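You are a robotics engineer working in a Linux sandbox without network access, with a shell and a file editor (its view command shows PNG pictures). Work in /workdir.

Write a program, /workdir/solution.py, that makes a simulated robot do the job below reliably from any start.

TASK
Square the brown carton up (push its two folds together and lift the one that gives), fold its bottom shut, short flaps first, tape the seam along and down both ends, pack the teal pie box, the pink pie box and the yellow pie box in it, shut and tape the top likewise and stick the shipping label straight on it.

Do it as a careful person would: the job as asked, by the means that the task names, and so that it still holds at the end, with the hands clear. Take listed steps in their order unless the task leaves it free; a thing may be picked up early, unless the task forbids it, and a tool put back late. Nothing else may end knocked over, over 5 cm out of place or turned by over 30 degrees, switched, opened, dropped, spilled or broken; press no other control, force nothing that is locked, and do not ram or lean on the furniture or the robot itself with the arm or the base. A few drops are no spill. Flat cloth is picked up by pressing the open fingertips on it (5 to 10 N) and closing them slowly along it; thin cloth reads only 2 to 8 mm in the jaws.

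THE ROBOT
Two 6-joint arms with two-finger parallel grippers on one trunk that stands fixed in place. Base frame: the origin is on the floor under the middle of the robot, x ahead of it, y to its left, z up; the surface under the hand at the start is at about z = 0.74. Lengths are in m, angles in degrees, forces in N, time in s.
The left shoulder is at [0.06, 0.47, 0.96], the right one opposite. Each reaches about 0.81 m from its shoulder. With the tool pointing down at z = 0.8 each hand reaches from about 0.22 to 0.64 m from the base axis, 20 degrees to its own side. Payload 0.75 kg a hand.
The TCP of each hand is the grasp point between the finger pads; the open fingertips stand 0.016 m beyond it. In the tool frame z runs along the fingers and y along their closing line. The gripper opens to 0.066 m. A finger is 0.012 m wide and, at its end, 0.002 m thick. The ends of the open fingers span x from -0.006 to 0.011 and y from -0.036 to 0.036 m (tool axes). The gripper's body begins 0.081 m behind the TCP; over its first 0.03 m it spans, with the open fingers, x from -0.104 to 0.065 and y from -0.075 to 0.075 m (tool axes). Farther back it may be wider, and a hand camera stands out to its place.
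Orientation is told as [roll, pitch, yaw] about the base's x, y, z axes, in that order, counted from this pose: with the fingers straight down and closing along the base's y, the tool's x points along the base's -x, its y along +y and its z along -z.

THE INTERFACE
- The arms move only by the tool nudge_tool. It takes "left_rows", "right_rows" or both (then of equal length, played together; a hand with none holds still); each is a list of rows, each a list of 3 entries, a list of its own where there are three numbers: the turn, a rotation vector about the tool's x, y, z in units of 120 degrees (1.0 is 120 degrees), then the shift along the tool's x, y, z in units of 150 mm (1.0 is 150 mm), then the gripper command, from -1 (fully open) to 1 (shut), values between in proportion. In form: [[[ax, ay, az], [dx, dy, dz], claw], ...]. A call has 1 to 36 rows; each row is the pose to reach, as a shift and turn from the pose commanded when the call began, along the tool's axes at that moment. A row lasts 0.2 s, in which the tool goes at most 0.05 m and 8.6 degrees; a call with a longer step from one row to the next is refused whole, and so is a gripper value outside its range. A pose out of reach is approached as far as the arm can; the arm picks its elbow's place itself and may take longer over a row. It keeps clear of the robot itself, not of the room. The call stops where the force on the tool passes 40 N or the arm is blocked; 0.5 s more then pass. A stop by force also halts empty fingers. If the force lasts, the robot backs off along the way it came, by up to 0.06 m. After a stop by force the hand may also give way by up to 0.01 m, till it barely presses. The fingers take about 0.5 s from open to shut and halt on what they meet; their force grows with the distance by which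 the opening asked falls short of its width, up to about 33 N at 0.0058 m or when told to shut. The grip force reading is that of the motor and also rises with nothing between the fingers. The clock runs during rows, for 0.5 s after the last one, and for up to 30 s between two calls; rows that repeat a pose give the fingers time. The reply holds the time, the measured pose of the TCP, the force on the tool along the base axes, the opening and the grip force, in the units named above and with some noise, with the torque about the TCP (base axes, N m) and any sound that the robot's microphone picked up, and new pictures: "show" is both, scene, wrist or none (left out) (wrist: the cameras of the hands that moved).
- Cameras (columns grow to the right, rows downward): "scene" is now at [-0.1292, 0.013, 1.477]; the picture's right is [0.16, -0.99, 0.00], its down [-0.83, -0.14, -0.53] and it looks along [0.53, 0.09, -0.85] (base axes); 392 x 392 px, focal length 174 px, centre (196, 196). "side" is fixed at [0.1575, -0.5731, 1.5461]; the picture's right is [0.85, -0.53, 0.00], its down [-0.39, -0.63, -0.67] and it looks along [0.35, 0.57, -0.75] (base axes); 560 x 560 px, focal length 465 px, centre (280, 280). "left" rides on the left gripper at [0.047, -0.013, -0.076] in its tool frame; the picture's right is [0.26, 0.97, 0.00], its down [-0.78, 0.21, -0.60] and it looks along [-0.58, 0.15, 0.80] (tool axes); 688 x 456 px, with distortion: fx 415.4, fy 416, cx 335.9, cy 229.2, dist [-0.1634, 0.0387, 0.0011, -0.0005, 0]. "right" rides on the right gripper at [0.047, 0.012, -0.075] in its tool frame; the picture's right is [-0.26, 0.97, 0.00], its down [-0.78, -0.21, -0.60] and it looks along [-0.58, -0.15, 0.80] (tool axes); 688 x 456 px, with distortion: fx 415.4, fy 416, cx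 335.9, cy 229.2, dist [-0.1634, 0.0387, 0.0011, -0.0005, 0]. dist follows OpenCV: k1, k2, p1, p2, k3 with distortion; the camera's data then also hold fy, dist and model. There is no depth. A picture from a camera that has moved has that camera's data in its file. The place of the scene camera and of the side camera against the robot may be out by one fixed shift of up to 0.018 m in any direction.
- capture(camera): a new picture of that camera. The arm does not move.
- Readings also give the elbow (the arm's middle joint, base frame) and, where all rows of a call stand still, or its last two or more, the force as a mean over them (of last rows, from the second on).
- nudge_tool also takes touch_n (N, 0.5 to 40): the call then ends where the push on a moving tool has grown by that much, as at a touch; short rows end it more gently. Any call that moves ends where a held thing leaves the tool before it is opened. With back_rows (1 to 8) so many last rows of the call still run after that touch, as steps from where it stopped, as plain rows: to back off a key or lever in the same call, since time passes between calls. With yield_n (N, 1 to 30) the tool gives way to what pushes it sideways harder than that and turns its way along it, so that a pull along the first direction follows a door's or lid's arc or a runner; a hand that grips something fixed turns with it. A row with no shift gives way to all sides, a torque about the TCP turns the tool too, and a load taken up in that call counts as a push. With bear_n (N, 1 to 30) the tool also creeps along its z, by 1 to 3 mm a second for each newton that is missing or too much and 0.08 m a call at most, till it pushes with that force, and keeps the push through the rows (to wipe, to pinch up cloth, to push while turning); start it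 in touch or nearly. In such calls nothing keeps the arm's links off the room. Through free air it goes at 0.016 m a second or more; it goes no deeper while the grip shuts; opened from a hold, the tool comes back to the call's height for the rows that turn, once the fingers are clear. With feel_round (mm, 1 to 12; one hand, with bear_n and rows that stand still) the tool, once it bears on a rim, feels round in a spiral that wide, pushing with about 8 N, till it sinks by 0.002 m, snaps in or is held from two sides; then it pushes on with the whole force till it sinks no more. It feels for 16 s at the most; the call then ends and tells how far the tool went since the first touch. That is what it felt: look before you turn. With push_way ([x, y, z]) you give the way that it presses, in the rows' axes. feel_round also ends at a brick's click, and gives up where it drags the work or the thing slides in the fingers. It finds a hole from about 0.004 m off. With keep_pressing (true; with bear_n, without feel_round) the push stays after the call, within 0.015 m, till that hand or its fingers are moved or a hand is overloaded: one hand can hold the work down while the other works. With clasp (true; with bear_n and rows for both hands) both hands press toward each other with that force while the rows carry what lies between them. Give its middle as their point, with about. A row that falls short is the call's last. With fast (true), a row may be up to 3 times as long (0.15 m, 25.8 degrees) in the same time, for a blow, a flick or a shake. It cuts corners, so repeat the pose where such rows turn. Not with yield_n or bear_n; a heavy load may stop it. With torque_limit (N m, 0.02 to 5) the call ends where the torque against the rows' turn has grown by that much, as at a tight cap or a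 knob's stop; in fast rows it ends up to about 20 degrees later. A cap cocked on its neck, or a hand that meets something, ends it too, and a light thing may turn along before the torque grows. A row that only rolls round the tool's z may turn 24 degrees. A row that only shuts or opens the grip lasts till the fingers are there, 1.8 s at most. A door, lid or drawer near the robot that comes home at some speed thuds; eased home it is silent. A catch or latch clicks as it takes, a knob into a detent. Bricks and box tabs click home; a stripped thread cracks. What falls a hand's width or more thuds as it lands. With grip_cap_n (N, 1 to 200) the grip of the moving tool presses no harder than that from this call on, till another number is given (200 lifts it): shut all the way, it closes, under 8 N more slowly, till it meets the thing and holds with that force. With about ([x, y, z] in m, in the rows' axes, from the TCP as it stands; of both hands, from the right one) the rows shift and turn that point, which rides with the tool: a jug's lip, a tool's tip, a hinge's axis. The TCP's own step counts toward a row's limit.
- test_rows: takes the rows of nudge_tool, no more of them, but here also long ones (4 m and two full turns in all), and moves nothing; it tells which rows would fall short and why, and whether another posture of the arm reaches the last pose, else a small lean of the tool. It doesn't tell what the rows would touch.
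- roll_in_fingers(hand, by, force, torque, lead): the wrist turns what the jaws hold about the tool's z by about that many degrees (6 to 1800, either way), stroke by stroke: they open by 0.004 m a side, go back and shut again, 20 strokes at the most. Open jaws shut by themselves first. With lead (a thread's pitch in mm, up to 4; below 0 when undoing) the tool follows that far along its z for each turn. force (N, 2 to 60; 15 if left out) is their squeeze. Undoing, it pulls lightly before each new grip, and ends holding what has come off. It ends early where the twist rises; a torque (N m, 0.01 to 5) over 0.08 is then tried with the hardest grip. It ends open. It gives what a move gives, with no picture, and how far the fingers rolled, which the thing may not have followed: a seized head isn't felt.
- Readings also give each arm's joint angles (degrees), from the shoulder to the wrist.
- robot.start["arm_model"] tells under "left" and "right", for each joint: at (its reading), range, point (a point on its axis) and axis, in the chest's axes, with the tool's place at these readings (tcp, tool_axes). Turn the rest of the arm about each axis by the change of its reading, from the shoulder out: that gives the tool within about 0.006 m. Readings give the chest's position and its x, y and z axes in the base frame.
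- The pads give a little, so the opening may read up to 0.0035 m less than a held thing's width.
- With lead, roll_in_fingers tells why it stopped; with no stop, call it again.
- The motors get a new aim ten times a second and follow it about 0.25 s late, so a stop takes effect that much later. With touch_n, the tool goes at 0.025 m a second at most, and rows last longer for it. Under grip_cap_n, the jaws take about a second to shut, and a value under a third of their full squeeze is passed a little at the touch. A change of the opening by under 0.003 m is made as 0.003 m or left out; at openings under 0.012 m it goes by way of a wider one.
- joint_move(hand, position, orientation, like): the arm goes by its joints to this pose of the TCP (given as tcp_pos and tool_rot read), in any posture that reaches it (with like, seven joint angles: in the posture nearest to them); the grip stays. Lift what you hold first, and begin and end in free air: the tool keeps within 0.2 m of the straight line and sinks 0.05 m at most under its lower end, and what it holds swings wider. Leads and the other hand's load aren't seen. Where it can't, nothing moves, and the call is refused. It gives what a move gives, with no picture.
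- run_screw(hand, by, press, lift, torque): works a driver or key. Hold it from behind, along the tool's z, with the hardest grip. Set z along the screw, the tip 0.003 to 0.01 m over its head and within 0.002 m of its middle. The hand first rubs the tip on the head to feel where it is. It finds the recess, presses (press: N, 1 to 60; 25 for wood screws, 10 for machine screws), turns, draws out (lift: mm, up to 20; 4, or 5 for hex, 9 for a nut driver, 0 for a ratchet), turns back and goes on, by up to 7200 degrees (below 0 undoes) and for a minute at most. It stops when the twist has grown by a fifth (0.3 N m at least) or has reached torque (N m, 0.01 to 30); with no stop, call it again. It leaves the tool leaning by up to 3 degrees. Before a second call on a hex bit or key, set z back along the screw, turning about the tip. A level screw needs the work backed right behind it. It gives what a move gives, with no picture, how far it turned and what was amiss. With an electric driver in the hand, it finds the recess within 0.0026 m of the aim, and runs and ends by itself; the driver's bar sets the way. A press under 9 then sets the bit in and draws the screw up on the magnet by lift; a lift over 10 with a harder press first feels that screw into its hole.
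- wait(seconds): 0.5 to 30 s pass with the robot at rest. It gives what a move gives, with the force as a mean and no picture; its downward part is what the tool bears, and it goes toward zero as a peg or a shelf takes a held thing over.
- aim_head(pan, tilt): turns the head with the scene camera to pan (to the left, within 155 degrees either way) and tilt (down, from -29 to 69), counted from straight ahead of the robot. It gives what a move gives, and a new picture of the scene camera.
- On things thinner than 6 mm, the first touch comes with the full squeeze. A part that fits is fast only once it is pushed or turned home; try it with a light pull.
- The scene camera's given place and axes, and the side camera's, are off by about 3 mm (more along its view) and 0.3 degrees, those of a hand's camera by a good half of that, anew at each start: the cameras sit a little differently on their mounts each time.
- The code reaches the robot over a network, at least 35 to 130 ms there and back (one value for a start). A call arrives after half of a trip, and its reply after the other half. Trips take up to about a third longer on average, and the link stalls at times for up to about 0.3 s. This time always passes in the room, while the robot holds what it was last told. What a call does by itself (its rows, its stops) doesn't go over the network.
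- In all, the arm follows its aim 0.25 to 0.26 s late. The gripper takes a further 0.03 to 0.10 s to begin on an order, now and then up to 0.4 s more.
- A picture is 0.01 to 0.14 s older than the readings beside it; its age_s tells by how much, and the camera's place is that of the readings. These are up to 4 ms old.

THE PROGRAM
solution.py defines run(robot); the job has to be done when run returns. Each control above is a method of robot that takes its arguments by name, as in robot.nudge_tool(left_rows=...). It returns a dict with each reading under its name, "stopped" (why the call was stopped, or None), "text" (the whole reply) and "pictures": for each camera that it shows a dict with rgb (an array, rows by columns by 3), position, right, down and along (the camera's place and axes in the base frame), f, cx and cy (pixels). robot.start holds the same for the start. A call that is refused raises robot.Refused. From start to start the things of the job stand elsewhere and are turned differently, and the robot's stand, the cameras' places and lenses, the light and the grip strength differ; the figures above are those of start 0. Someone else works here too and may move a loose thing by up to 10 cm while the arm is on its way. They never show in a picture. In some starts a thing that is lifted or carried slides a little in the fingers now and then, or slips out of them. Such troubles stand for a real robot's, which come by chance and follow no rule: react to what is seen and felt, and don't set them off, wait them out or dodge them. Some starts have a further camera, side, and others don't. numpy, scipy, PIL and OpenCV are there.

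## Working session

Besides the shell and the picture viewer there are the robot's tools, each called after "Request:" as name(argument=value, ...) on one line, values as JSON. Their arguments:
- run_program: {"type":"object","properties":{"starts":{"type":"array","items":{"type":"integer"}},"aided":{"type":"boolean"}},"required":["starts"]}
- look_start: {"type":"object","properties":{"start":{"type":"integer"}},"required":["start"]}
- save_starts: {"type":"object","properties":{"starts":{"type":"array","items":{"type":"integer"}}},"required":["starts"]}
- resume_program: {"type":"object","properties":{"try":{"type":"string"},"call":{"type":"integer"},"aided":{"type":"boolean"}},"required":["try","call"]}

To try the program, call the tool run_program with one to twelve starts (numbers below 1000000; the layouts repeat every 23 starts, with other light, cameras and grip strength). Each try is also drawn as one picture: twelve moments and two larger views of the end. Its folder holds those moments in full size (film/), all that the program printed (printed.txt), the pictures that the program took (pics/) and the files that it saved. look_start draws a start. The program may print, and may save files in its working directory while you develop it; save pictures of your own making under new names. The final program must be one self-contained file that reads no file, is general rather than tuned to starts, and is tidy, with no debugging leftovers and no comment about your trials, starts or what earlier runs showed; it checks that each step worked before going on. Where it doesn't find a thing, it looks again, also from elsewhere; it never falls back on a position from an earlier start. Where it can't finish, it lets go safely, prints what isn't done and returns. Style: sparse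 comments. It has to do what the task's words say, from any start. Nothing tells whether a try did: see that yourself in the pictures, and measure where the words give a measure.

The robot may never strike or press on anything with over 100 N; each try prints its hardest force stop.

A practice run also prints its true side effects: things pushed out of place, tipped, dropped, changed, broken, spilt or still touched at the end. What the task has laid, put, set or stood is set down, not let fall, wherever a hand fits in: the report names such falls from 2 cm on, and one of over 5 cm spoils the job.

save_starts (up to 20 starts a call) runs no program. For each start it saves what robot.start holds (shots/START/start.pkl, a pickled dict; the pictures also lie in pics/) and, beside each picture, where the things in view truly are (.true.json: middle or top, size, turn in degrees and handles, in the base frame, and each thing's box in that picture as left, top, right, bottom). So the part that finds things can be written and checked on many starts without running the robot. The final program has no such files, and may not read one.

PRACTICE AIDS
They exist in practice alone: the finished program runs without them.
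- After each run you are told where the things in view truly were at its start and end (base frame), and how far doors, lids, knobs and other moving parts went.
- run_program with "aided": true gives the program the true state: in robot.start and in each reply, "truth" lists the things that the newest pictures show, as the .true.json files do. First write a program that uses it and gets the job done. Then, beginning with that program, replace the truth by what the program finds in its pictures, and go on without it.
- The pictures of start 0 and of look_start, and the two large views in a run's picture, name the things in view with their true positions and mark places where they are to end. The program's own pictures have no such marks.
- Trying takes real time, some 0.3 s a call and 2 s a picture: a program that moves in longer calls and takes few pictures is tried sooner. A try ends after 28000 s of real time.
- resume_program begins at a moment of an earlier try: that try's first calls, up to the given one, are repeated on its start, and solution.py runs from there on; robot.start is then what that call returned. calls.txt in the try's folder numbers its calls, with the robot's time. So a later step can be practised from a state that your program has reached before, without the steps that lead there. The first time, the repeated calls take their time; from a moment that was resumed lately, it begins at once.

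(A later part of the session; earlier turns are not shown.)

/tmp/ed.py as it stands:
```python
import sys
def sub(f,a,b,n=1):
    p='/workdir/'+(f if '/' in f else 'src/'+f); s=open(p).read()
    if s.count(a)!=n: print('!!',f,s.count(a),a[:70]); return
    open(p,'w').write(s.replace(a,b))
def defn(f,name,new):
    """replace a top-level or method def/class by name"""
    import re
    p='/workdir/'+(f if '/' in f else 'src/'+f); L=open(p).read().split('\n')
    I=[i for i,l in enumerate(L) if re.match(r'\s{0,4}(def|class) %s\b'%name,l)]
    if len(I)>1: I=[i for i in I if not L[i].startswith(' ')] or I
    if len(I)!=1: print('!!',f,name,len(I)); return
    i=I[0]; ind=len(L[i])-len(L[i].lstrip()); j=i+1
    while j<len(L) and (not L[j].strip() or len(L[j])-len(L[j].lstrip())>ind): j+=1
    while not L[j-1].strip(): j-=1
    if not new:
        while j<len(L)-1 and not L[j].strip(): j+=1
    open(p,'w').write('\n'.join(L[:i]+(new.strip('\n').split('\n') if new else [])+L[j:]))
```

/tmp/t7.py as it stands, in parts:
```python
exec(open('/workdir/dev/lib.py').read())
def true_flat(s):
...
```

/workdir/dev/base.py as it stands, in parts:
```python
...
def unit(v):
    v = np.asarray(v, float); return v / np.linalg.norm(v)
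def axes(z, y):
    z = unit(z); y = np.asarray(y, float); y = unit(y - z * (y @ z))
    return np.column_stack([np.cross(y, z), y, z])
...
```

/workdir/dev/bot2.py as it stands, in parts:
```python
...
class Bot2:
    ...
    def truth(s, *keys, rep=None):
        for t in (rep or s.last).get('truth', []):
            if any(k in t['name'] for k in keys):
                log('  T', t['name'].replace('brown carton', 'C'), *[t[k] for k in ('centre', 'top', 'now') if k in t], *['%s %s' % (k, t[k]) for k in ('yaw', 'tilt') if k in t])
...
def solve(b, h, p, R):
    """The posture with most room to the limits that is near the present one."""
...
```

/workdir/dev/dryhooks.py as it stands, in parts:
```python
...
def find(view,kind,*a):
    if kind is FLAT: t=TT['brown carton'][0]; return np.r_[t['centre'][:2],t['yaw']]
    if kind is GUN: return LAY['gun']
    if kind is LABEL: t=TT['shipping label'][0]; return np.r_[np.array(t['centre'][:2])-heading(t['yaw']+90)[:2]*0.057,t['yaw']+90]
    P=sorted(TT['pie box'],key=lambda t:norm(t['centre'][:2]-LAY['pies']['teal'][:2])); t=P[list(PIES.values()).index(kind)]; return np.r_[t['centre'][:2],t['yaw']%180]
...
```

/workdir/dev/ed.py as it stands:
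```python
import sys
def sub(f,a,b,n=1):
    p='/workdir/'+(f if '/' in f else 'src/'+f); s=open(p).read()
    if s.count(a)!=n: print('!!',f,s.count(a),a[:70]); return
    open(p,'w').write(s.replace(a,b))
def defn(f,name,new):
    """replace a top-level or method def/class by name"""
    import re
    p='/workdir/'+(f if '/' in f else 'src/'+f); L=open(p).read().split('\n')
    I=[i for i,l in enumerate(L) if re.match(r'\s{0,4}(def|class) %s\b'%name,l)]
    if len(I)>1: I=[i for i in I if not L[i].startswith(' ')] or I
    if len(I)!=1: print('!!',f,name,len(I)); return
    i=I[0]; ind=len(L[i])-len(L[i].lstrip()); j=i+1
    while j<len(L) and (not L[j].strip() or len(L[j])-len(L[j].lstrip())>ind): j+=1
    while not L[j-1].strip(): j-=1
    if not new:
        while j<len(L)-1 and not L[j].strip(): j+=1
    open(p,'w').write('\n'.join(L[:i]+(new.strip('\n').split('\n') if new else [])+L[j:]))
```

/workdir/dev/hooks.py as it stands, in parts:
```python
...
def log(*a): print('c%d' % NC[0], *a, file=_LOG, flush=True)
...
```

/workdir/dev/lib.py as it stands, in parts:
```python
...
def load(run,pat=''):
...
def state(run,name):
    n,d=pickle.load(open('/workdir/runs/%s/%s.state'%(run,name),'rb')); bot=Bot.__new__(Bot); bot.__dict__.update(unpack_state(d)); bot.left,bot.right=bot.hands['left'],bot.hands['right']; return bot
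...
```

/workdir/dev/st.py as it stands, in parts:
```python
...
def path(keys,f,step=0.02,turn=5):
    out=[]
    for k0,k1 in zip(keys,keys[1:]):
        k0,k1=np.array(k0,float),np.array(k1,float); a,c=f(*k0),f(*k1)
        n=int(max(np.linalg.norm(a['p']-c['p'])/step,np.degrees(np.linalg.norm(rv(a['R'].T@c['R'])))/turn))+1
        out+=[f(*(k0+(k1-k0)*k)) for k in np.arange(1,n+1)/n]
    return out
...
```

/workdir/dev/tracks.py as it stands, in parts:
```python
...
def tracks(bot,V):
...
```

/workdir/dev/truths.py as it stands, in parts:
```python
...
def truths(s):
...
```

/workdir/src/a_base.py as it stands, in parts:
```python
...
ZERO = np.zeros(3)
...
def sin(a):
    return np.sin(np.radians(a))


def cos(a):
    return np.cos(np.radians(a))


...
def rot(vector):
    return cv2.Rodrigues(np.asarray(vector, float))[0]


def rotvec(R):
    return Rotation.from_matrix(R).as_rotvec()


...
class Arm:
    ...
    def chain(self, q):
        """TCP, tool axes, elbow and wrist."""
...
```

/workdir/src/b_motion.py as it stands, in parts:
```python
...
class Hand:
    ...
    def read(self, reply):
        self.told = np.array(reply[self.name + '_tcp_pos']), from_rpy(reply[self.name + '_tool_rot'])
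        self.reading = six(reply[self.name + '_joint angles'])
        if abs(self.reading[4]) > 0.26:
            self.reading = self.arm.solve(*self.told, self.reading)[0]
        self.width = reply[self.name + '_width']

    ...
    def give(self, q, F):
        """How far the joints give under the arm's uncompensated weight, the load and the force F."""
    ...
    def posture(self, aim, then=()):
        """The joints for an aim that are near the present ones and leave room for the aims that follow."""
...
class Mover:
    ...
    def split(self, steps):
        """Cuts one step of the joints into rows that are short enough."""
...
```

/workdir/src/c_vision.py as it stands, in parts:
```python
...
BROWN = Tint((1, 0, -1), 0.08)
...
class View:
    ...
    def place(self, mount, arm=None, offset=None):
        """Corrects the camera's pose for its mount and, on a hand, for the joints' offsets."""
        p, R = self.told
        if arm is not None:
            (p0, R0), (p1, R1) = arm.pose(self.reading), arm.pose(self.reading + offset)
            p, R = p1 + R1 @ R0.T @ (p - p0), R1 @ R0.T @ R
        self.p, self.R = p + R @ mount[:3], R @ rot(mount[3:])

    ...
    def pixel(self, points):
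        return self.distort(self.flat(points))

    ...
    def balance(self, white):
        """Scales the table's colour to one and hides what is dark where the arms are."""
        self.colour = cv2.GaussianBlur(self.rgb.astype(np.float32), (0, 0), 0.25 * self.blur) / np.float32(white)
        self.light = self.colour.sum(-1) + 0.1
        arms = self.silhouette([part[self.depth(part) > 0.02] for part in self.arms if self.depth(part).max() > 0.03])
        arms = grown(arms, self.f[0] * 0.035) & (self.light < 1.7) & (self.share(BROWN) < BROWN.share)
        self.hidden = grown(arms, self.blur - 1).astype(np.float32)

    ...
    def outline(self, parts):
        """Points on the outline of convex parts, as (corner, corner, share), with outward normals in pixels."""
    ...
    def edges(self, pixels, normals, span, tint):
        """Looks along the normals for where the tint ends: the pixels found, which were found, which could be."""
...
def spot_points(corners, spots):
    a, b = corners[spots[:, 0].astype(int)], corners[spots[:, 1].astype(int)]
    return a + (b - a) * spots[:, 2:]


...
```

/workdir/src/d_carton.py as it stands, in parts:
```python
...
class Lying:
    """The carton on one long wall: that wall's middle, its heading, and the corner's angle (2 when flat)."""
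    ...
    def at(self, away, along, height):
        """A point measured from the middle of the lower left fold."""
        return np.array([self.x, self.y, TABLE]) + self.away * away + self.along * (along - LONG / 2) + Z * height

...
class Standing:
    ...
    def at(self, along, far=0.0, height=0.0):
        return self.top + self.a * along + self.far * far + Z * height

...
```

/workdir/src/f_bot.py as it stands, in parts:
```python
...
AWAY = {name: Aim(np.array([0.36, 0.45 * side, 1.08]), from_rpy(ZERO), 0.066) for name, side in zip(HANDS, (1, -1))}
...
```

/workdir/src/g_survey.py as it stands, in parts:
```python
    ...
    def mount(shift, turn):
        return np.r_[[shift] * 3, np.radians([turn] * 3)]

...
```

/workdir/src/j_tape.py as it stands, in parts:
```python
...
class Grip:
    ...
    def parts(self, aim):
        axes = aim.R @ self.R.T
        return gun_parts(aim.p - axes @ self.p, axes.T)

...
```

View /tmp/m.png

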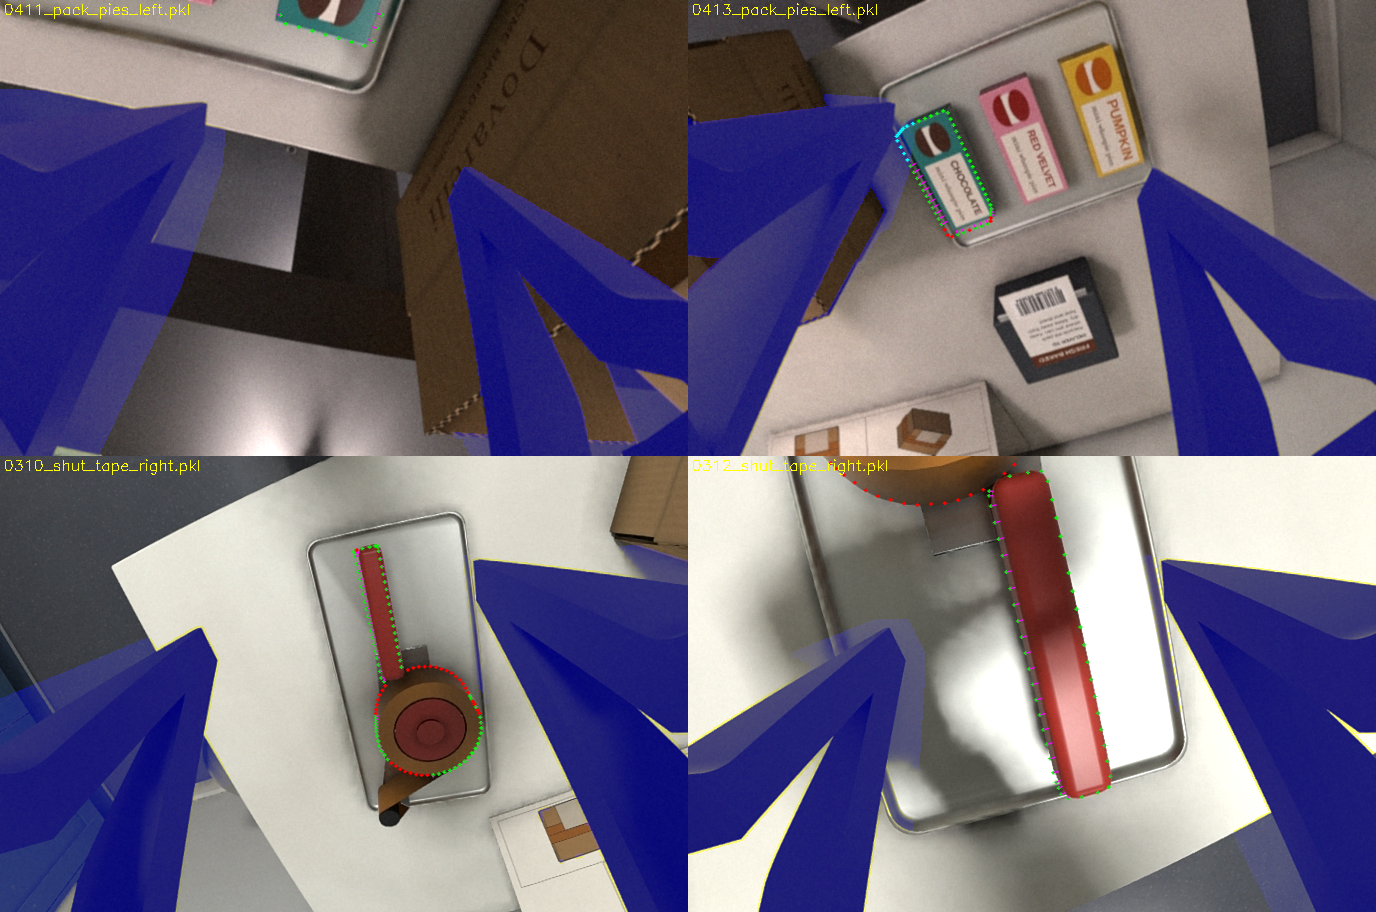

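```bash
cd /workdir && cat dev/tracks.py; ls runs/*/calibrate.state runs/*/cal.state 2>/dev/null | tr '\n' ' '; grep -h "FIT ss" runs/07[0-3]*/log.txt | cut -c1-150
```

```text
exec(open('/tmp/t7.py').read().split("if __name__")[0])
from scipy.optimize import least_squares
def tracks(bot,V):
    C=bot.carton; st=0.0006; g=grid(-0.135,0.135,-0.005,0.365,st); top=lambda s: np.interp(s,[0,.15],[.0068,.012])
    W=C.at(0,0,0)+g[...,:1]*C.away+g[...,1:2]*C.along+top(g[...,1:2])*Z; I=[]; M=[]
    for v in V:
        px=v.pixel(W); im=np.log(sample(v.light,px)); m=(v.inside(px,4)&(sample(v.hidden,px)<0.1)&(v.depth(W)>0.05)).astype(np.uint8)
        im=cv2.GaussianBlur(im,(0,0),1.2)-cv2.GaussianBlur(im,(0,0),6); I.append(im); M.append(cv2.erode(m,np.ones((35,35),np.uint8)))
    mean=sum(i*m for i,m in zip(I,M))/np.maximum(sum(M),1); inner=np.zeros_like(M[0]); inner[35:-35,30:-30]=1
    pts=cv2.goodFeaturesToTrack(mean.astype(np.float32),80,0.02,14,mask=inner*(sum(M)>2).astype(np.uint8),blockSize=11)[:,0].astype(int); obs=[]; P=[]
    for x,y in pts:
        t=mean[y-14:y+15,x-14:x+15].astype(np.float32); o=[]
        for k,v in enumerate(V):
            if not M[k][y,x]: continue
            c=cv2.matchTemplate(I[k][y-20:y+21,x-20:x+21],t,cv2.TM_CCOEFF_NORMED); _,mx,_,(a,b)=cv2.minMaxLoc(c)
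            if mx<0.75 or min(a,b)==0 or max(a,b)==12: continue
            sub=lambda l,m,r:0.5*(l-r)/(l-2*m+r); d=np.array([b-6+sub(*c[b-1:b+2,a]),a-6+sub(*c[b,a-1:a+2])])*st
            o.append((k,len(P),*v.pixel(W[y,x]+d[0]*C.away+d[1]*C.along)))
        if len(o)>2: obs+=o; P.append(W[y,x])
    return np.array(obs),np.array(P),mean
def bundle(bot,V,obs,P,extra):
    base=np.concatenate([np.r_[h.offset,h.mount] for h in bot.hands.values()]); E={'flex':(4,1.0),'base':(3,.003),'tilt':(2,.005),'back':(6,.003),'lens':(3,1.5)}; ne=sum(E[e][0] for e in extra)
    sd=np.r_[np.radians([1, 0.5, 0.5, 2, 2, 2]), mount(0.002, 0.2),[E[e][1] for e in extra for _ in range(E[e][0])]]; k=obs[:,0].astype(int); j=obs[:,1].astype(int)
    for v in V: v.g=bot.hands[v.name].give(v.reading,ZERO); v.f0=getattr(v,'f0',v.f); v.m0=getattr(v,'m0',v.middle)
    def put(x):
        for (n,h),own in zip(bot.hands.items(),x.reshape(2,-1)*sd):
            e={}; i=12
            for t in extra: e[t]=own[i:i+E[t][0]]; i+=E[t][0]
            for v in V:
                if v.name!=n: continue
                v.place(own[6:12],h.arm,own[:6]+np.r_[0,e.get('flex',np.zeros(4)),0]*v.g+e.get('back',0)*np.tanh(v.g/0.002))
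                A=rot(np.r_[e.get('tilt',[0,0]),0]); v.p=h.arm.shoulder+A@(v.p-h.arm.shoulder)+e.get('base',0); v.R=A@v.R; l=e.get('lens',ZERO); v.f=v.f0+l[0]; v.middle=v.m0+l[1:]
    def res(x,raw=False):
        put(x); Wp=np.zeros((len(obs),3)); sc=np.zeros(len(obs))
        for i,v in enumerate(V):
            m=k==i
            if m.any(): Wp[m]=v.on(obs[m,2:],P[j[m],2:])
        mean=np.array([np.bincount(j,Wp[:,a])/np.bincount(j) for a in range(3)]).T; r=np.zeros((len(obs),2))
        for i,v in enumerate(V):
            m=k==i
            if m.any(): r[m]=v.pixel(mean[j[m]])-obs[m,2:]
        return (r,mean) if raw else np.r_[r.ravel()/0.3,x]
    x0=np.concatenate([np.r_[h.offset,h.mount,np.zeros(ne)]/sd for h in bot.hands.values()]); x=least_squares(res,x0,loss='soft_l1',max_nfev=12).x; r,mean=res(x,True); put(x0)
    return x.reshape(2,-1)*sd,np.median(np.linalg.norm(r,axis=1)),(mean-P).mean(0)
if __name__=='__main__':
  I=[]
  for s in map(int,sys.argv[1:]):
    run='066_start%d'%s; bot=state(run,'cal'); V=[v for v in load(run,'cal') if v.name!='scene']; [(v.balance(bot.white[v.name]),bot.place(v)) for v in V]; tf=true_flat(s)
    obs,P,mean=tracks(bot,V); print(s,len(obs),len(P),np.bincount(obs[:,0].astype(int)),'carton err',((bot.carton.values[:3]-tf)*[1e3,1e3,1]).round(1)); I.append(cv2.cvtColor(np.clip(128+mean*600,0,255).astype(np.uint8),cv2.COLOR_GRAY2BGR))
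    for extra in ([],['flex'],['base'],['tilt'],['back'],['lens']):
        x,r,d=bundle(bot,V,obs,P,extra); print('  ',extra,'med %.3f'%r,(d*1e3).round(1),*([np.degrees(x[:,:6]).round(1).ravel()] if not extra else [(x[:,12:]*(1 if extra[0] in('flex','lens') else 1e3)).round(1).ravel()]))
  sheet(I,2)
runs/066_start0/cal.state runs/066_start17/cal.state runs/066_start2/cal.state runs/066_start9/cal.state runs/067_start0/cal.state runs/067_start2/cal.state runs/067_start22/cal.state runs/067_start9/cal.state runs/068_start0/cal.state runs/068_start2/cal.state runs/068_start22/cal.state runs/068_start9/cal.state runs/069_start0/calibrate.state runs/069_start2/calibrate.state runs/069_start22/calibrate.state runs/071_start2/calibrate.state runs/071_start22/calibrate.state runs/071_start9/calibrate.state runs/072_start22/calibrate.state runs/072_start9/calibrate.state runs/073_start1/calibrate.state runs/073_start13/calibrate.state runs/073_start22/calibrate.state runs/073_start5/calibrate.state c51   FIT sslllllllrrrrrrr [  0.5151  -0.1114 -89.8228  -0.0028   0.0102  -0.0179   0.0019  -0.0012] sd  match 0.93 n 1883 2.1s
c51   FIT sslllllllrrrrrrr [  0.464   -0.0626 -89.6283   0.0021   0.0034   0.002    0.0033  -0.0023] sd  match 0.95 n 2024 2.1s
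c51   FIT sslllllllrrrrrrr [   0.4256   -0.1013 -103.2706   -0.0016    0.003    -0.0007    0.0039    0.0007] sd  match 0.93 n 1944 2.1s
c51   FIT sslllllllrrrrrrr [  0.4641  -0.0627 -89.5961   0.0033   0.0043   0.0033   0.0038  -0.003 ] sd  match 0.94 n 1990 3.3s
c51   FIT sslllllllrrrrrrr [   0.4257   -0.1015 -103.2979   -0.0014    0.0026   -0.0004    0.0036    0.0005] sd  match 0.93 n 1949 3.3s
c51   FIT sslllllllrrrrrrr [  0.4608  -0.147  -87.5384  -0.0039   0.0111  -0.0095   0.0003  -0.001 ] sd  m0.93 n 1942 6.6s
c51   FIT sslllllllrrrrrrr [  0.463   -0.0734 -96.4174   0.0031   0.004   -0.0043   0.0023   0.0016] sd  m0.88 n 1795 5.0s
c51   FIT sslllllllrrrrrrr [  0.4641  -0.0627 -89.6285   0.0032   0.0043   0.0031   0.0039  -0.0029] sd  m0.94 n 2014 6.6s
c51   FIT sslllllllrrrrrrr [   0.4761   -0.0999 -104.7804   -0.0064    0.0055   -0.0005    0.0009   -0.0008] sd  m0.96 n 1972 6.5s
```

```bash
cd /workdir && cat > dev/cal3.py <<'EOF'
exec(open('/workdir/dev/lib.py').read())
from scipy.optimize import least_squares
_s=open('/workdir/dev/tracks.py').read(); exec(_s[_s.index('def tracks'):_s.index('def bundle')])
def true_flat(s): t=truths(s)['brown carton'][0]; return np.r_[t['centre'][:2],t['yaw']]
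def poses(run):
    """free camera poses by bundle adjustment of tracks + outline with the true carton"""
    f='/workdir/runs/%s/poses.pkl'%run
    name='cal' if os.path.exists('/workdir/runs/%s/cal.state'%run) else 'calibrate'
    bot=state(run,name); V=[v for v in load(run,name) if v.name!='scene']; [(v.balance(bot.white[v.name]),bot.place(v)) for v in V]
    t=[v.truth['C'][0] for v in V if 'C' in v.truth][0]; tf=np.r_[t['centre'][:2],t['yaw']]
    if os.path.exists(f): return (bot,V,tf,*pickle.load(open(f,'rb')))
    obs,P,mean=tracks(bot,V); k=obs[:,0].astype(int); j=obs[:,1].astype(int); C=bot.carton; T=Lying(*tf,2)
    P0=P.copy(); base=[(v.p.copy(),v.R.copy()) for v in V]; n=len(V); parts=C.parts(); E=[]
    for v in V:
        sp,nn=v.outline(parts); pts=spot_points(np.concatenate(parts),sp); m,g,o=v.edges(v.pixel(pts),nn,4,BROWN); E.append((pts[g],nn[g],m[g]))
    def res(x):
        Q=P0+x[6*n:].reshape(-1,3); r=[]
        for i,v in enumerate(V):
            v.p=base[i][0]+x[6*i:6*i+3]; v.R=rot(x[6*i+3:6*i+6])@base[i][1]; m=k==i
            r+=[((v.pixel(Q[j[m]])-obs[m,2:])/0.15).ravel(),((v.pixel(E[i][0])-E[i][2])*E[i][1]).sum(1)/1.5]
        return np.concatenate(r+[x[6*n+2::3]/0.002])
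    x=least_squares(res,np.zeros(6*n+P.size),loss='soft_l1',max_nfev=8,x_scale=1e-3).x; res(x)
    A=T.axes@C.axes.T; out=([(T.centre+A@(v.p-C.centre),A@v.R) for v in V],np.bincount(k,minlength=n),(P0+x[6*n:].reshape(-1,3)-C.at(0,0,0))@np.column_stack([C.away,C.along,Z]))
    pickle.dump(out,open(f,'wb')); [bot.place(v) for v in V]
    return (bot,V,tf,*out)
RUNS=['073_start13','073_start5','073_start1','073_start22','072_start9','071_start2','069_start0','066_start17']
if __name__=='__main__':
    for run in sys.argv[1:]:
        bot,V,tf,PP,cnt,Q=poses(run); print(run,'carton err',((bot.carton.values[:3]-tf)*[1e3,1e3,1]).round(1),cnt)
        for h in bot.hands.values(): print('  ',np.degrees(h.offset).round(2),(h.mount[:3]*1e3).round(1),np.degrees(h.mount[3:]).round(2))
        if run==sys.argv[1]:
            for v,(p,R) in zip(V,PP): print(v.name[0],np.degrees(v.reading).round(0),((v.p-p)*1e3).round(1),np.degrees(rotvec(v.R@R.T)).round(2))
EOF
export OMP_NUM_THREADS=1; time (python3 dev/cal3.py 073_start13 073_start5 073_start1 073_start22 > /tmp/a.txt 2>&1 & python3 dev/cal3.py 072_start9 071_start2 069_start0 066_start17 2>&1 | grep -v '^[lr] '; wait; cat /tmp/a.txt)
```

```text
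072_start9 carton err [-3.3 -1.5 -0.3] [35 37  3 20 36  9 36 37 32 33 36 36 35 37]
   [ 0.97  0.84 -0.81 -2.11  0.44  1.69] [0.2 1.8 0.3] [ 0.02 -0.01 -0.03]
   [-0.17  0.11  0.08 -0.14  1.24 -1.84] [ 0.5 -1.1  0.5] [-0.28 -0.19 -0.16]
071_start2 carton err [0.1 3.6 0.2] [39 37  4  8 37  4 37 38 26 26 33 34 33 37]
   [ 0.74  1.18 -1.09 -4.46  2.13 -0.63] [-2.5  2.6 -3.6] [0.11 0.19 0.18]
   [-1.37 -0.34  0.27  4.49 -0.45 -0.08] [ 0.4 -1.6  3.3] [-0.33 -0.   -0.  ]
069_start0 carton err [-2.8  1.2  0.8] [36 36  2 11 35  4 35 35 29 31 35 33 34 36]
   [-0.36  0.42 -0.56  0.27  2.31 -0.28] [ 0.1  2.1 -2.6] [-0.15 -0.32 -0.24]
   [ 0.13  0.25 -0.3   0.55  0.71 -1.61] [0.5 0.8 1. ] [-0.13  0.09  0.04]
Traceback (most recent call last):
  File "/workdir/dev/cal3.py", line 29, in <module>
    bot,V,tf,PP,cnt,Q=poses(run); print(run,'carton err',((bot.carton.values[:3]-tf)*[1e3,1e3,1]).round(1),cnt)
                      ~~~~~^^^^^
  File "/workdir/dev/cal3.py", line 13, in poses
    P0=P.copy(); base=[(v.p.copy(),v.R.copy()) for v in V]; n=len(V); parts=C.parts(); E=[]
                                                                            ~~~~~~~^^
  File "/workdir/src/d_carton.py", line 46, in parts
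    return carton_parts(self.centre, self.along, Z, self.corner, [0] * 4, [0] * 4)
                        ^^^^^^^^^^^
AttributeError: 'Lying' object has no attribute 'centre'
073_start13 carton err [12.  -1.4 -0.4] [35 38 14 15 37 14 37 40 29 31 39 28 38 38]
   [ 0.37  0.38 -0.32 -1.41 -3.52  0.44] [-2.3  0.5 -6.4] [-0.16  0.18  0.15]
   [ 0.22  0.23 -0.3  -1.19 -2.57  4.4 ] [1.7 0.8 0.7] [-0.03 -0.03  0.01]
l [ 32.  38.  59.  19.  77. -85.] [14.  -1.7  0. ] [-0.   -0.   -0.42]
l [ 35.  39.  61.  18.  71. -93.] [13.7 -1.5 -0.1] [-0.   -0.   -0.42]
l [48. 41. 60. 18. 68. 19.] [12.2 -0.5  0. ] [ 0.    0.01 -0.43]
l [55. 40. 54. 10. 69. 70.] [12.1 -0.9  0. ] [-0.01  0.   -0.42]
l [ 53.  26.  88.  -5.  47. -27.] [13.4 -0.5 -0. ] [-0.   -0.   -0.41]
l [ 73.  37.  62. -18.  72.  64.] [12.1 -0.6  0.2] [-0.02 -0.   -0.43]
l [ 66.  36.  57. -20.  85. -16.] [12.7 -0.1  0.2] [-0.01  0.   -0.42]
r [   4.   30.   65.   18.   92. -114.] [ 9.6 -1.8  0. ] [ 0.   -0.01 -0.43]
r [ 59.  34.  77. -40.  81. -78.] [11.4 -1.8  0.1] [-0.01  0.   -0.42]
r [  32.   51.   39.   -4.  104. -106.] [10.5 -2.1 -0.3] [-0.01  0.   -0.42]
r [ 56.  -5. 126. -18.  45.  39.] [10.7  0.2  0.6] [-0.01 -0.01 -0.41]
r [ 68.  22.  86. -20.  77.  76.] [12.1  0.1  0.2] [-0.01 -0.   -0.42]
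r [ -1.  28.  91.  42.  90. -29.] [ 9.7 -0.7  0.6] [ 0.01 -0.   -0.42]
r [ 40.  58.  27.   3.  99. 132.] [12.  -1.1 -0.6] [ 0.01 -0.   -0.43]
073_start5 carton err [5.1 1.1 0.2] [36 36  9 15 36 10 36 36 33 30 35 33 35 35]
   [ 0.12  0.48 -0.48 -0.67 -1.1   0.05] [-0.7  2.9 -1.2] [-0.18 -0.13 -0.09]
   [-0.56  0.35 -0.68  1.61 -0.75  1.18] [ 0.5 -1.7  2.5] [-0.16  0.04  0.04]
073_start1 carton err [-1.2  2.   0.5] [35 32  5 26 36  7 37 38 35 29 33 36 34 36]
   [ 0.61  0.32 -0.13 -2.02  0.09 -4.82] [-1.   1.7 -0.9] [-0.22 -0.15 -0.04]
   [ 0.4   0.13 -0.13 -0.33  0.49  0.11] [ 2.   1.6 -1.8] [0.22 0.12 0.08]
073_start22 carton err [-0.9  2.3  0.4] [33 37  3 17 37  3 37 38 34 27 37 34 34 37]
   [-0.42  0.36 -0.55 -0.16  1.85  1.53] [ 0.6  0.6 -2.9] [-0.17 -0.04 -0.05]
   [ 0.83  0.19 -0.32 -1.27 -0.08 -2.42] [0.8 0.6 2.3] [-0.15 -0.11 -0.12]
real	0m22.298s
user	0m38.050s
sys	0m1.475s
```

```bash
cd /workdir && rm runs/*/poses.pkl; python3 - <<'EOF'
exec(open('/workdir/dev/ed.py').read())
sub('dev/cal3.py', "x=least_squares(res,np.zeros(6*n+P.size),loss='soft_l1',max_nfev=8,x_scale=1e-3).x; res(x)", "x,H=gn(res,np.zeros(6*n+P.size),1e-6,5); res(x)")
sub('dev/cal3.py', "def poses(run):", '''def gn(res,x,h,n,tol=2.5):
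    for _ in range(n):
        r=res(x); J=np.column_stack([(res(x+h*e)-r)/h for e in np.eye(len(x))]); s=0*x
        for t in (20,5,tol,tol): W=J.T/(1+((r+J@s)/t)**2); H=W@J; s=-np.linalg.solve(H,W@r)
        x=x+s
    return x,H
def poses(run):''')
sub('dev/cal3.py', ",'066_start17']", "]")
EOF
export OMP_NUM_THREADS=1; time (python3 dev/cal3.py 073_start13 073_start5 073_start1 073_start22 > /tmp/a.txt 2>&1 & python3 dev/cal3.py 072_start9 071_start2 069_start0 2>&1 | grep -i error; wait; grep '^[lr] ' /tmp/a.txt)
```

```text
l [ 32.  38.  59.  19.  77. -85.] [13.5 -1.8 -1.4] [-0.17 -0.11 -0.42]
l [ 35.  39.  61.  18.  71. -93.] [14.1 -1.3 -1.7] [-0.21  0.   -0.49]
l [48. 41. 60. 18. 68. 19.] [13.6 -1.2  2.2] [ 0.31  0.35 -0.47]
l [55. 40. 54. 10. 69. 70.] [12.5 -2.6  0.4] [ 0.27  0.07 -0.33]
l [ 53.  26.  88.  -5.  47. -27.] [12.4 -1.1 -0.5] [-0.01 -0.15 -0.3 ]
l [ 73.  37.  62. -18.  72.  64.] [12.7 -2.1  1.4] [ 0.2   0.19 -0.29]
l [ 66.  36.  57. -20.  85. -16.] [12.7 -0.   1. ] [ 0.05  0.03 -0.42]
r [   4.   30.   65.   18.   92. -114.] [ 8.8 -2.3 -0.2] [ 0.1  -0.07 -0.53]
r [ 59.  34.  77. -40.  81. -78.] [10.2 -1.  -0.6] [-0.19 -0.29 -0.43]
r [  32.   51.   39.   -4.  104. -106.] [ 9.5 -2.1  0.2] [-0.02 -0.21 -0.5 ]
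r [ 56.  -5. 126. -18.  45.  39.] [10.   0.9  0.6] [-0.12 -0.11 -0.46]
r [ 68.  22.  86. -20.  77.  76.] [11.2  0.3 -0.8] [-0.04 -0.25 -0.41]
r [ -1.  28.  91.  42.  90. -29.] [ 9.5 -1.   0.4] [ 0.15  0.02 -0.52]
r [ 40.  58.  27.   3.  99. 132.] [12.2 -1.6 -0.2] [ 0.1  -0.05 -0.56]
real	0m15.643s
user	0m26.015s
sys	0m1.120s
```

```bash
cd /workdir && rm runs/*/poses.pkl; python3 - <<'EOF'
exec(open('/workdir/dev/ed.py').read())
sub('dev/cal3.py', "np.bincount(k,minlength=n),", "np.linalg.inv(H)[:6*n,:6*n],")
sub('dev/cal3.py', ".round(1),cnt)", ".round(1))")
EOF
export OMP_NUM_THREADS=1; (python3 dev/cal3.py 073_start13 073_start5 073_start1 073_start22 > /tmp/a.txt 2>&1 & python3 dev/cal3.py 072_start9 071_start2 069_start0 2>&1 | grep -i error; wait)
cat > dev/cal4.py <<'EOF'
exec(open('/workdir/dev/cal3.py').read().split("if __name__")[0])
from scipy.optimize import minimize
def groups(h,q,p,R,prev=None,cam=True):
    """Jacobians (6 x k) of a pose (shift, world rotation) for each error group"""
    ax,pt=h.arm.axes(q); J=np.r_[np.cross(ax,p-pt).T,ax.T]; g=h.give(q,ZERO); _,Rt,el,wr=h.arm.chain(q); O=np.zeros((3,3)); T=lambda M:np.r_[M,0*M]
    G=dict(off1=J[:,:1],off23=J[:,1:3],off456=J[:,3:],mp=T(R)*cam,mr=np.r_[O,R]*cam)
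    for nm,s in (('1',[0]),('23',[1,2]),('456',[3,4,5])):
        G['h'+nm]=np.c_[(J*np.sin(q))[:,s],(J*np.cos(q))[:,s]]; G['hh'+nm]=np.c_[(J*np.sin(2*q))[:,s],(J*np.cos(2*q))[:,s]]; G['gain'+nm]=(J*q)[:,s]
    G['flex']=(J*g)[:,1:5]; G['back']=(J*np.tanh(g/0.002))[:,3:5]; G['base']=T(np.eye(3)); G['link']=T(np.c_[unit(el-h.arm.shoulder),unit(wr-el)])
    G['tilt']=np.r_[np.cross([X,Y],p-h.arm.shoulder).T,np.c_[X,Y]]
    if prev is not None: G['lash']=J*np.sign(q-prev)
    return G
def data(run):
    bot,V,tf,PP,C,Q=poses(run); y=[]; B={}; n=len(V)
    for i,(v,(p,R)) in enumerate(zip(V,PP)):
        h=bot.hands[v.name]; G=groups(h,v.reading+h.offset,v.p,v.R,V[i-1].reading+h.offset if i and V[i-1].name==v.name else h.posture(AWAY[v.name]))
        y.append(np.r_[p-v.p,rotvec(R@v.R.T)]+np.c_[G['off1'],G['off23'],G['off456'],G['mp'],G['mr']]@np.r_[h.offset,h.mount])
        for k,M in G.items(): B.setdefault(k,[]).append(np.c_[M,0*M] if v.name=='left' else np.c_[0*M,M])
        B.setdefault('stand',[]).append(np.eye(6)[:,:2]); B.setdefault('standyaw',[]).append(np.r_[np.cross(Z,p),Z][:,None])
        ax,pt=h.arm.axes(v.reading); M=np.zeros((6,6*n)); M[:,6*i:6*i+6]=np.r_[np.cross(ax,p-pt).T,ax.T]; B.setdefault('jnoise',[]).append(M)
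    return np.concatenate(y),{k:np.concatenate(b) for k,b in B.items()},C,bot,V
if __name__=='__main__':
    D=[data(r)[:3] for r in RUNS]; names=list(D[0][1])+['noise']; K=[[b@b.T for b in B.values()]+[C] for y,B,C in D]
    s0=np.log([{'flex':.3,'noise':1,'off456':.035,'off1':.012,'off23':.007}.get(k,.002) for k in names])
    def nll(s):
        f=0; g=0*s
        for (y,_,_),k in zip(D,K):
            S=sum(np.exp(2*a)*b for a,b in zip(s,k)); Si=np.linalg.inv(S); a=Si@y; f+=.5*(y@a+np.linalg.slogdet(S)[1]); W=Si-np.outer(a,a); g+=[np.exp(2*t)*(W*b).sum() for t,b in zip(s,k)]
        return f,g
    r=minimize(nll,s0,jac=True,method='L-BFGS-B',bounds=[(-12,2)]*len(s0)); print(r.fun)
    for i,k in enumerate(names):
        if r.x[i]<-9: print(k,0,end=' | '); continue
        b=[(-12,2)]*len(s0); b[i]=(-12,-12); x=r.x.copy(); x[i]=-12; print(k,'%.4f'%np.exp(r.x[i]),'gain %.1f'%(minimize(nll,np.maximum(x,-7.5),jac=True,method='L-BFGS-B',bounds=b).fun-r.fun),end=' | ')
EOF
time python3 dev/cal4.py
```

```text
-3391.0354338990555
off1 0.0102 gain 18.2 | off23 0.0059 gain 14.2 | off456 0.0336 gain 291.9 | mp 0.0015 gain 155.5 | mr 0.0019 gain 31.9 | h1 0 | hh1 0.0009 gain 0.7 | gain1 0 | h23 0 | hh23 0 | gain23 0 | h456 0 | hh456 0 | gain456 0 | flex 0.0056 gain -0.4 | back 0 | base 0.0013 gain 3.9 | link 0 | tilt 0.0049 gain 32.0 | lash 0 | stand 0.0039 gain 11.1 | standyaw 0.0062 gain 7.4 | jnoise 0.0003 gain 36.1 | noise 2.0294 gain 528.0 | 
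real	0m11.919s
user	0m11.564s
sys	0m0.348s
```

```bash
cd /workdir && python3 - <<'EOF'
exec(open('/workdir/dev/ed.py').read())
sub('dev/cal4.py', "        ax,pt=h.arm.axes(v.reading);", """        for nm,o in (('floortilt',ZERO),('chesttilt',Z*.96)): B.setdefault(nm,[]).append(np.r_[np.cross([X,Y],p-o).T,np.c_[X,Y]])
        B.setdefault('standz',[]).append(np.eye(6)[:,2:3])
        ax,pt=h.arm.axes(v.reading);""")
sub('dev/cal4.py', "G['base']=T(np.eye(3));", "G['base']=T(np.eye(3))[:,:2]; G['basez']=T(np.eye(3))[:,2:];")
sub('dev/cal4.py', "    for i,k in enumerate(names):", """    for (y,B,_),k,run in zip(D,K,RUNS):
        a=np.linalg.solve(sum(np.exp(2*a)*b for a,b in zip(r.x,k)),y); print(run[-7:],*['%s %s'%(n,(np.exp(2*r.x[i])*B[n].T@a*1e3).round(1)) for i,n in enumerate(names) if r.x[i]>-8 and ('tilt' in n or 'stand' in n or 'base' in n)])
    for i,k in enumerate(names):""")
EOF
export OMP_NUM_THREADS=1; python3 dev/cal4.py | sed 's/  */ /g'
```

```text
-3395.0405289673554
start13 tilt [ 0.6 -2.8 -3.6 9.1] stand [-10.8 -0.3] standyaw [6.6] floortilt [ 0.3 -0.8] standz [-1.1]
_start5 tilt [-1.3 2.4 -0.7 -2.6] stand [-4.6 0.8] standyaw [-3.2] floortilt [-0.8 -0.6] standz [-1.4]
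_start1 tilt [-0.5 -0.8 0.7 9.6] stand [1.2 2.2] standyaw [-4.6] floortilt [0.1 1. ] standz [-1.9]
start22 tilt [-2.9 -0.8 -0.5 0.8] stand [0.7 0.6] standyaw [-4.8] floortilt [-0.2 0.1] standz [-2.]
_start9 tilt [ 0.8 -0.6 -0.9 -4.9] stand [ 2.9 -0.7] standyaw [4.4] floortilt [-0.8 -0.1] standz [-1.1]
_start2 tilt [ 7.7 1.2 2.8 -11.4] stand [ 0.7 -1.3] standyaw [-3.9] floortilt [ 1.2 -0.7] standz [-0.5]
_start0 tilt [-2.9 4.6 0.5 1.5] stand [2.5 3.5] standyaw [-11.6] floortilt [-1.1 0.9] standz [-2.2]
off1 0.0107 gain 16.6 | off23 0.0053 gain 10.9 | off456 0.0336 gain 290.5 | mp 0.0016 gain 158.8 | mr 0.0019 gain 32.4 | h1 0 | hh1 0.0010 gain 1.4 | gain1 0 | h23 0 | hh23 0 | gain23 0 | h456 0 | hh456 0 | gain456 0 | flex 0.0282 gain -0.2 | back 0 | base 0 | basez 0 | link 0 | tilt 0.0046 gain 18.2 | lash 0 | stand 0.0038 gain 5.2 | standyaw 0.0064 gain 6.9 | floortilt 0.0013 gain 0.1 | chesttilt 0 | standz 0.0017 gain 2.7 | jnoise 0.0003 gain 36.7 | noise 2.0198 gain 529.0 | 
```

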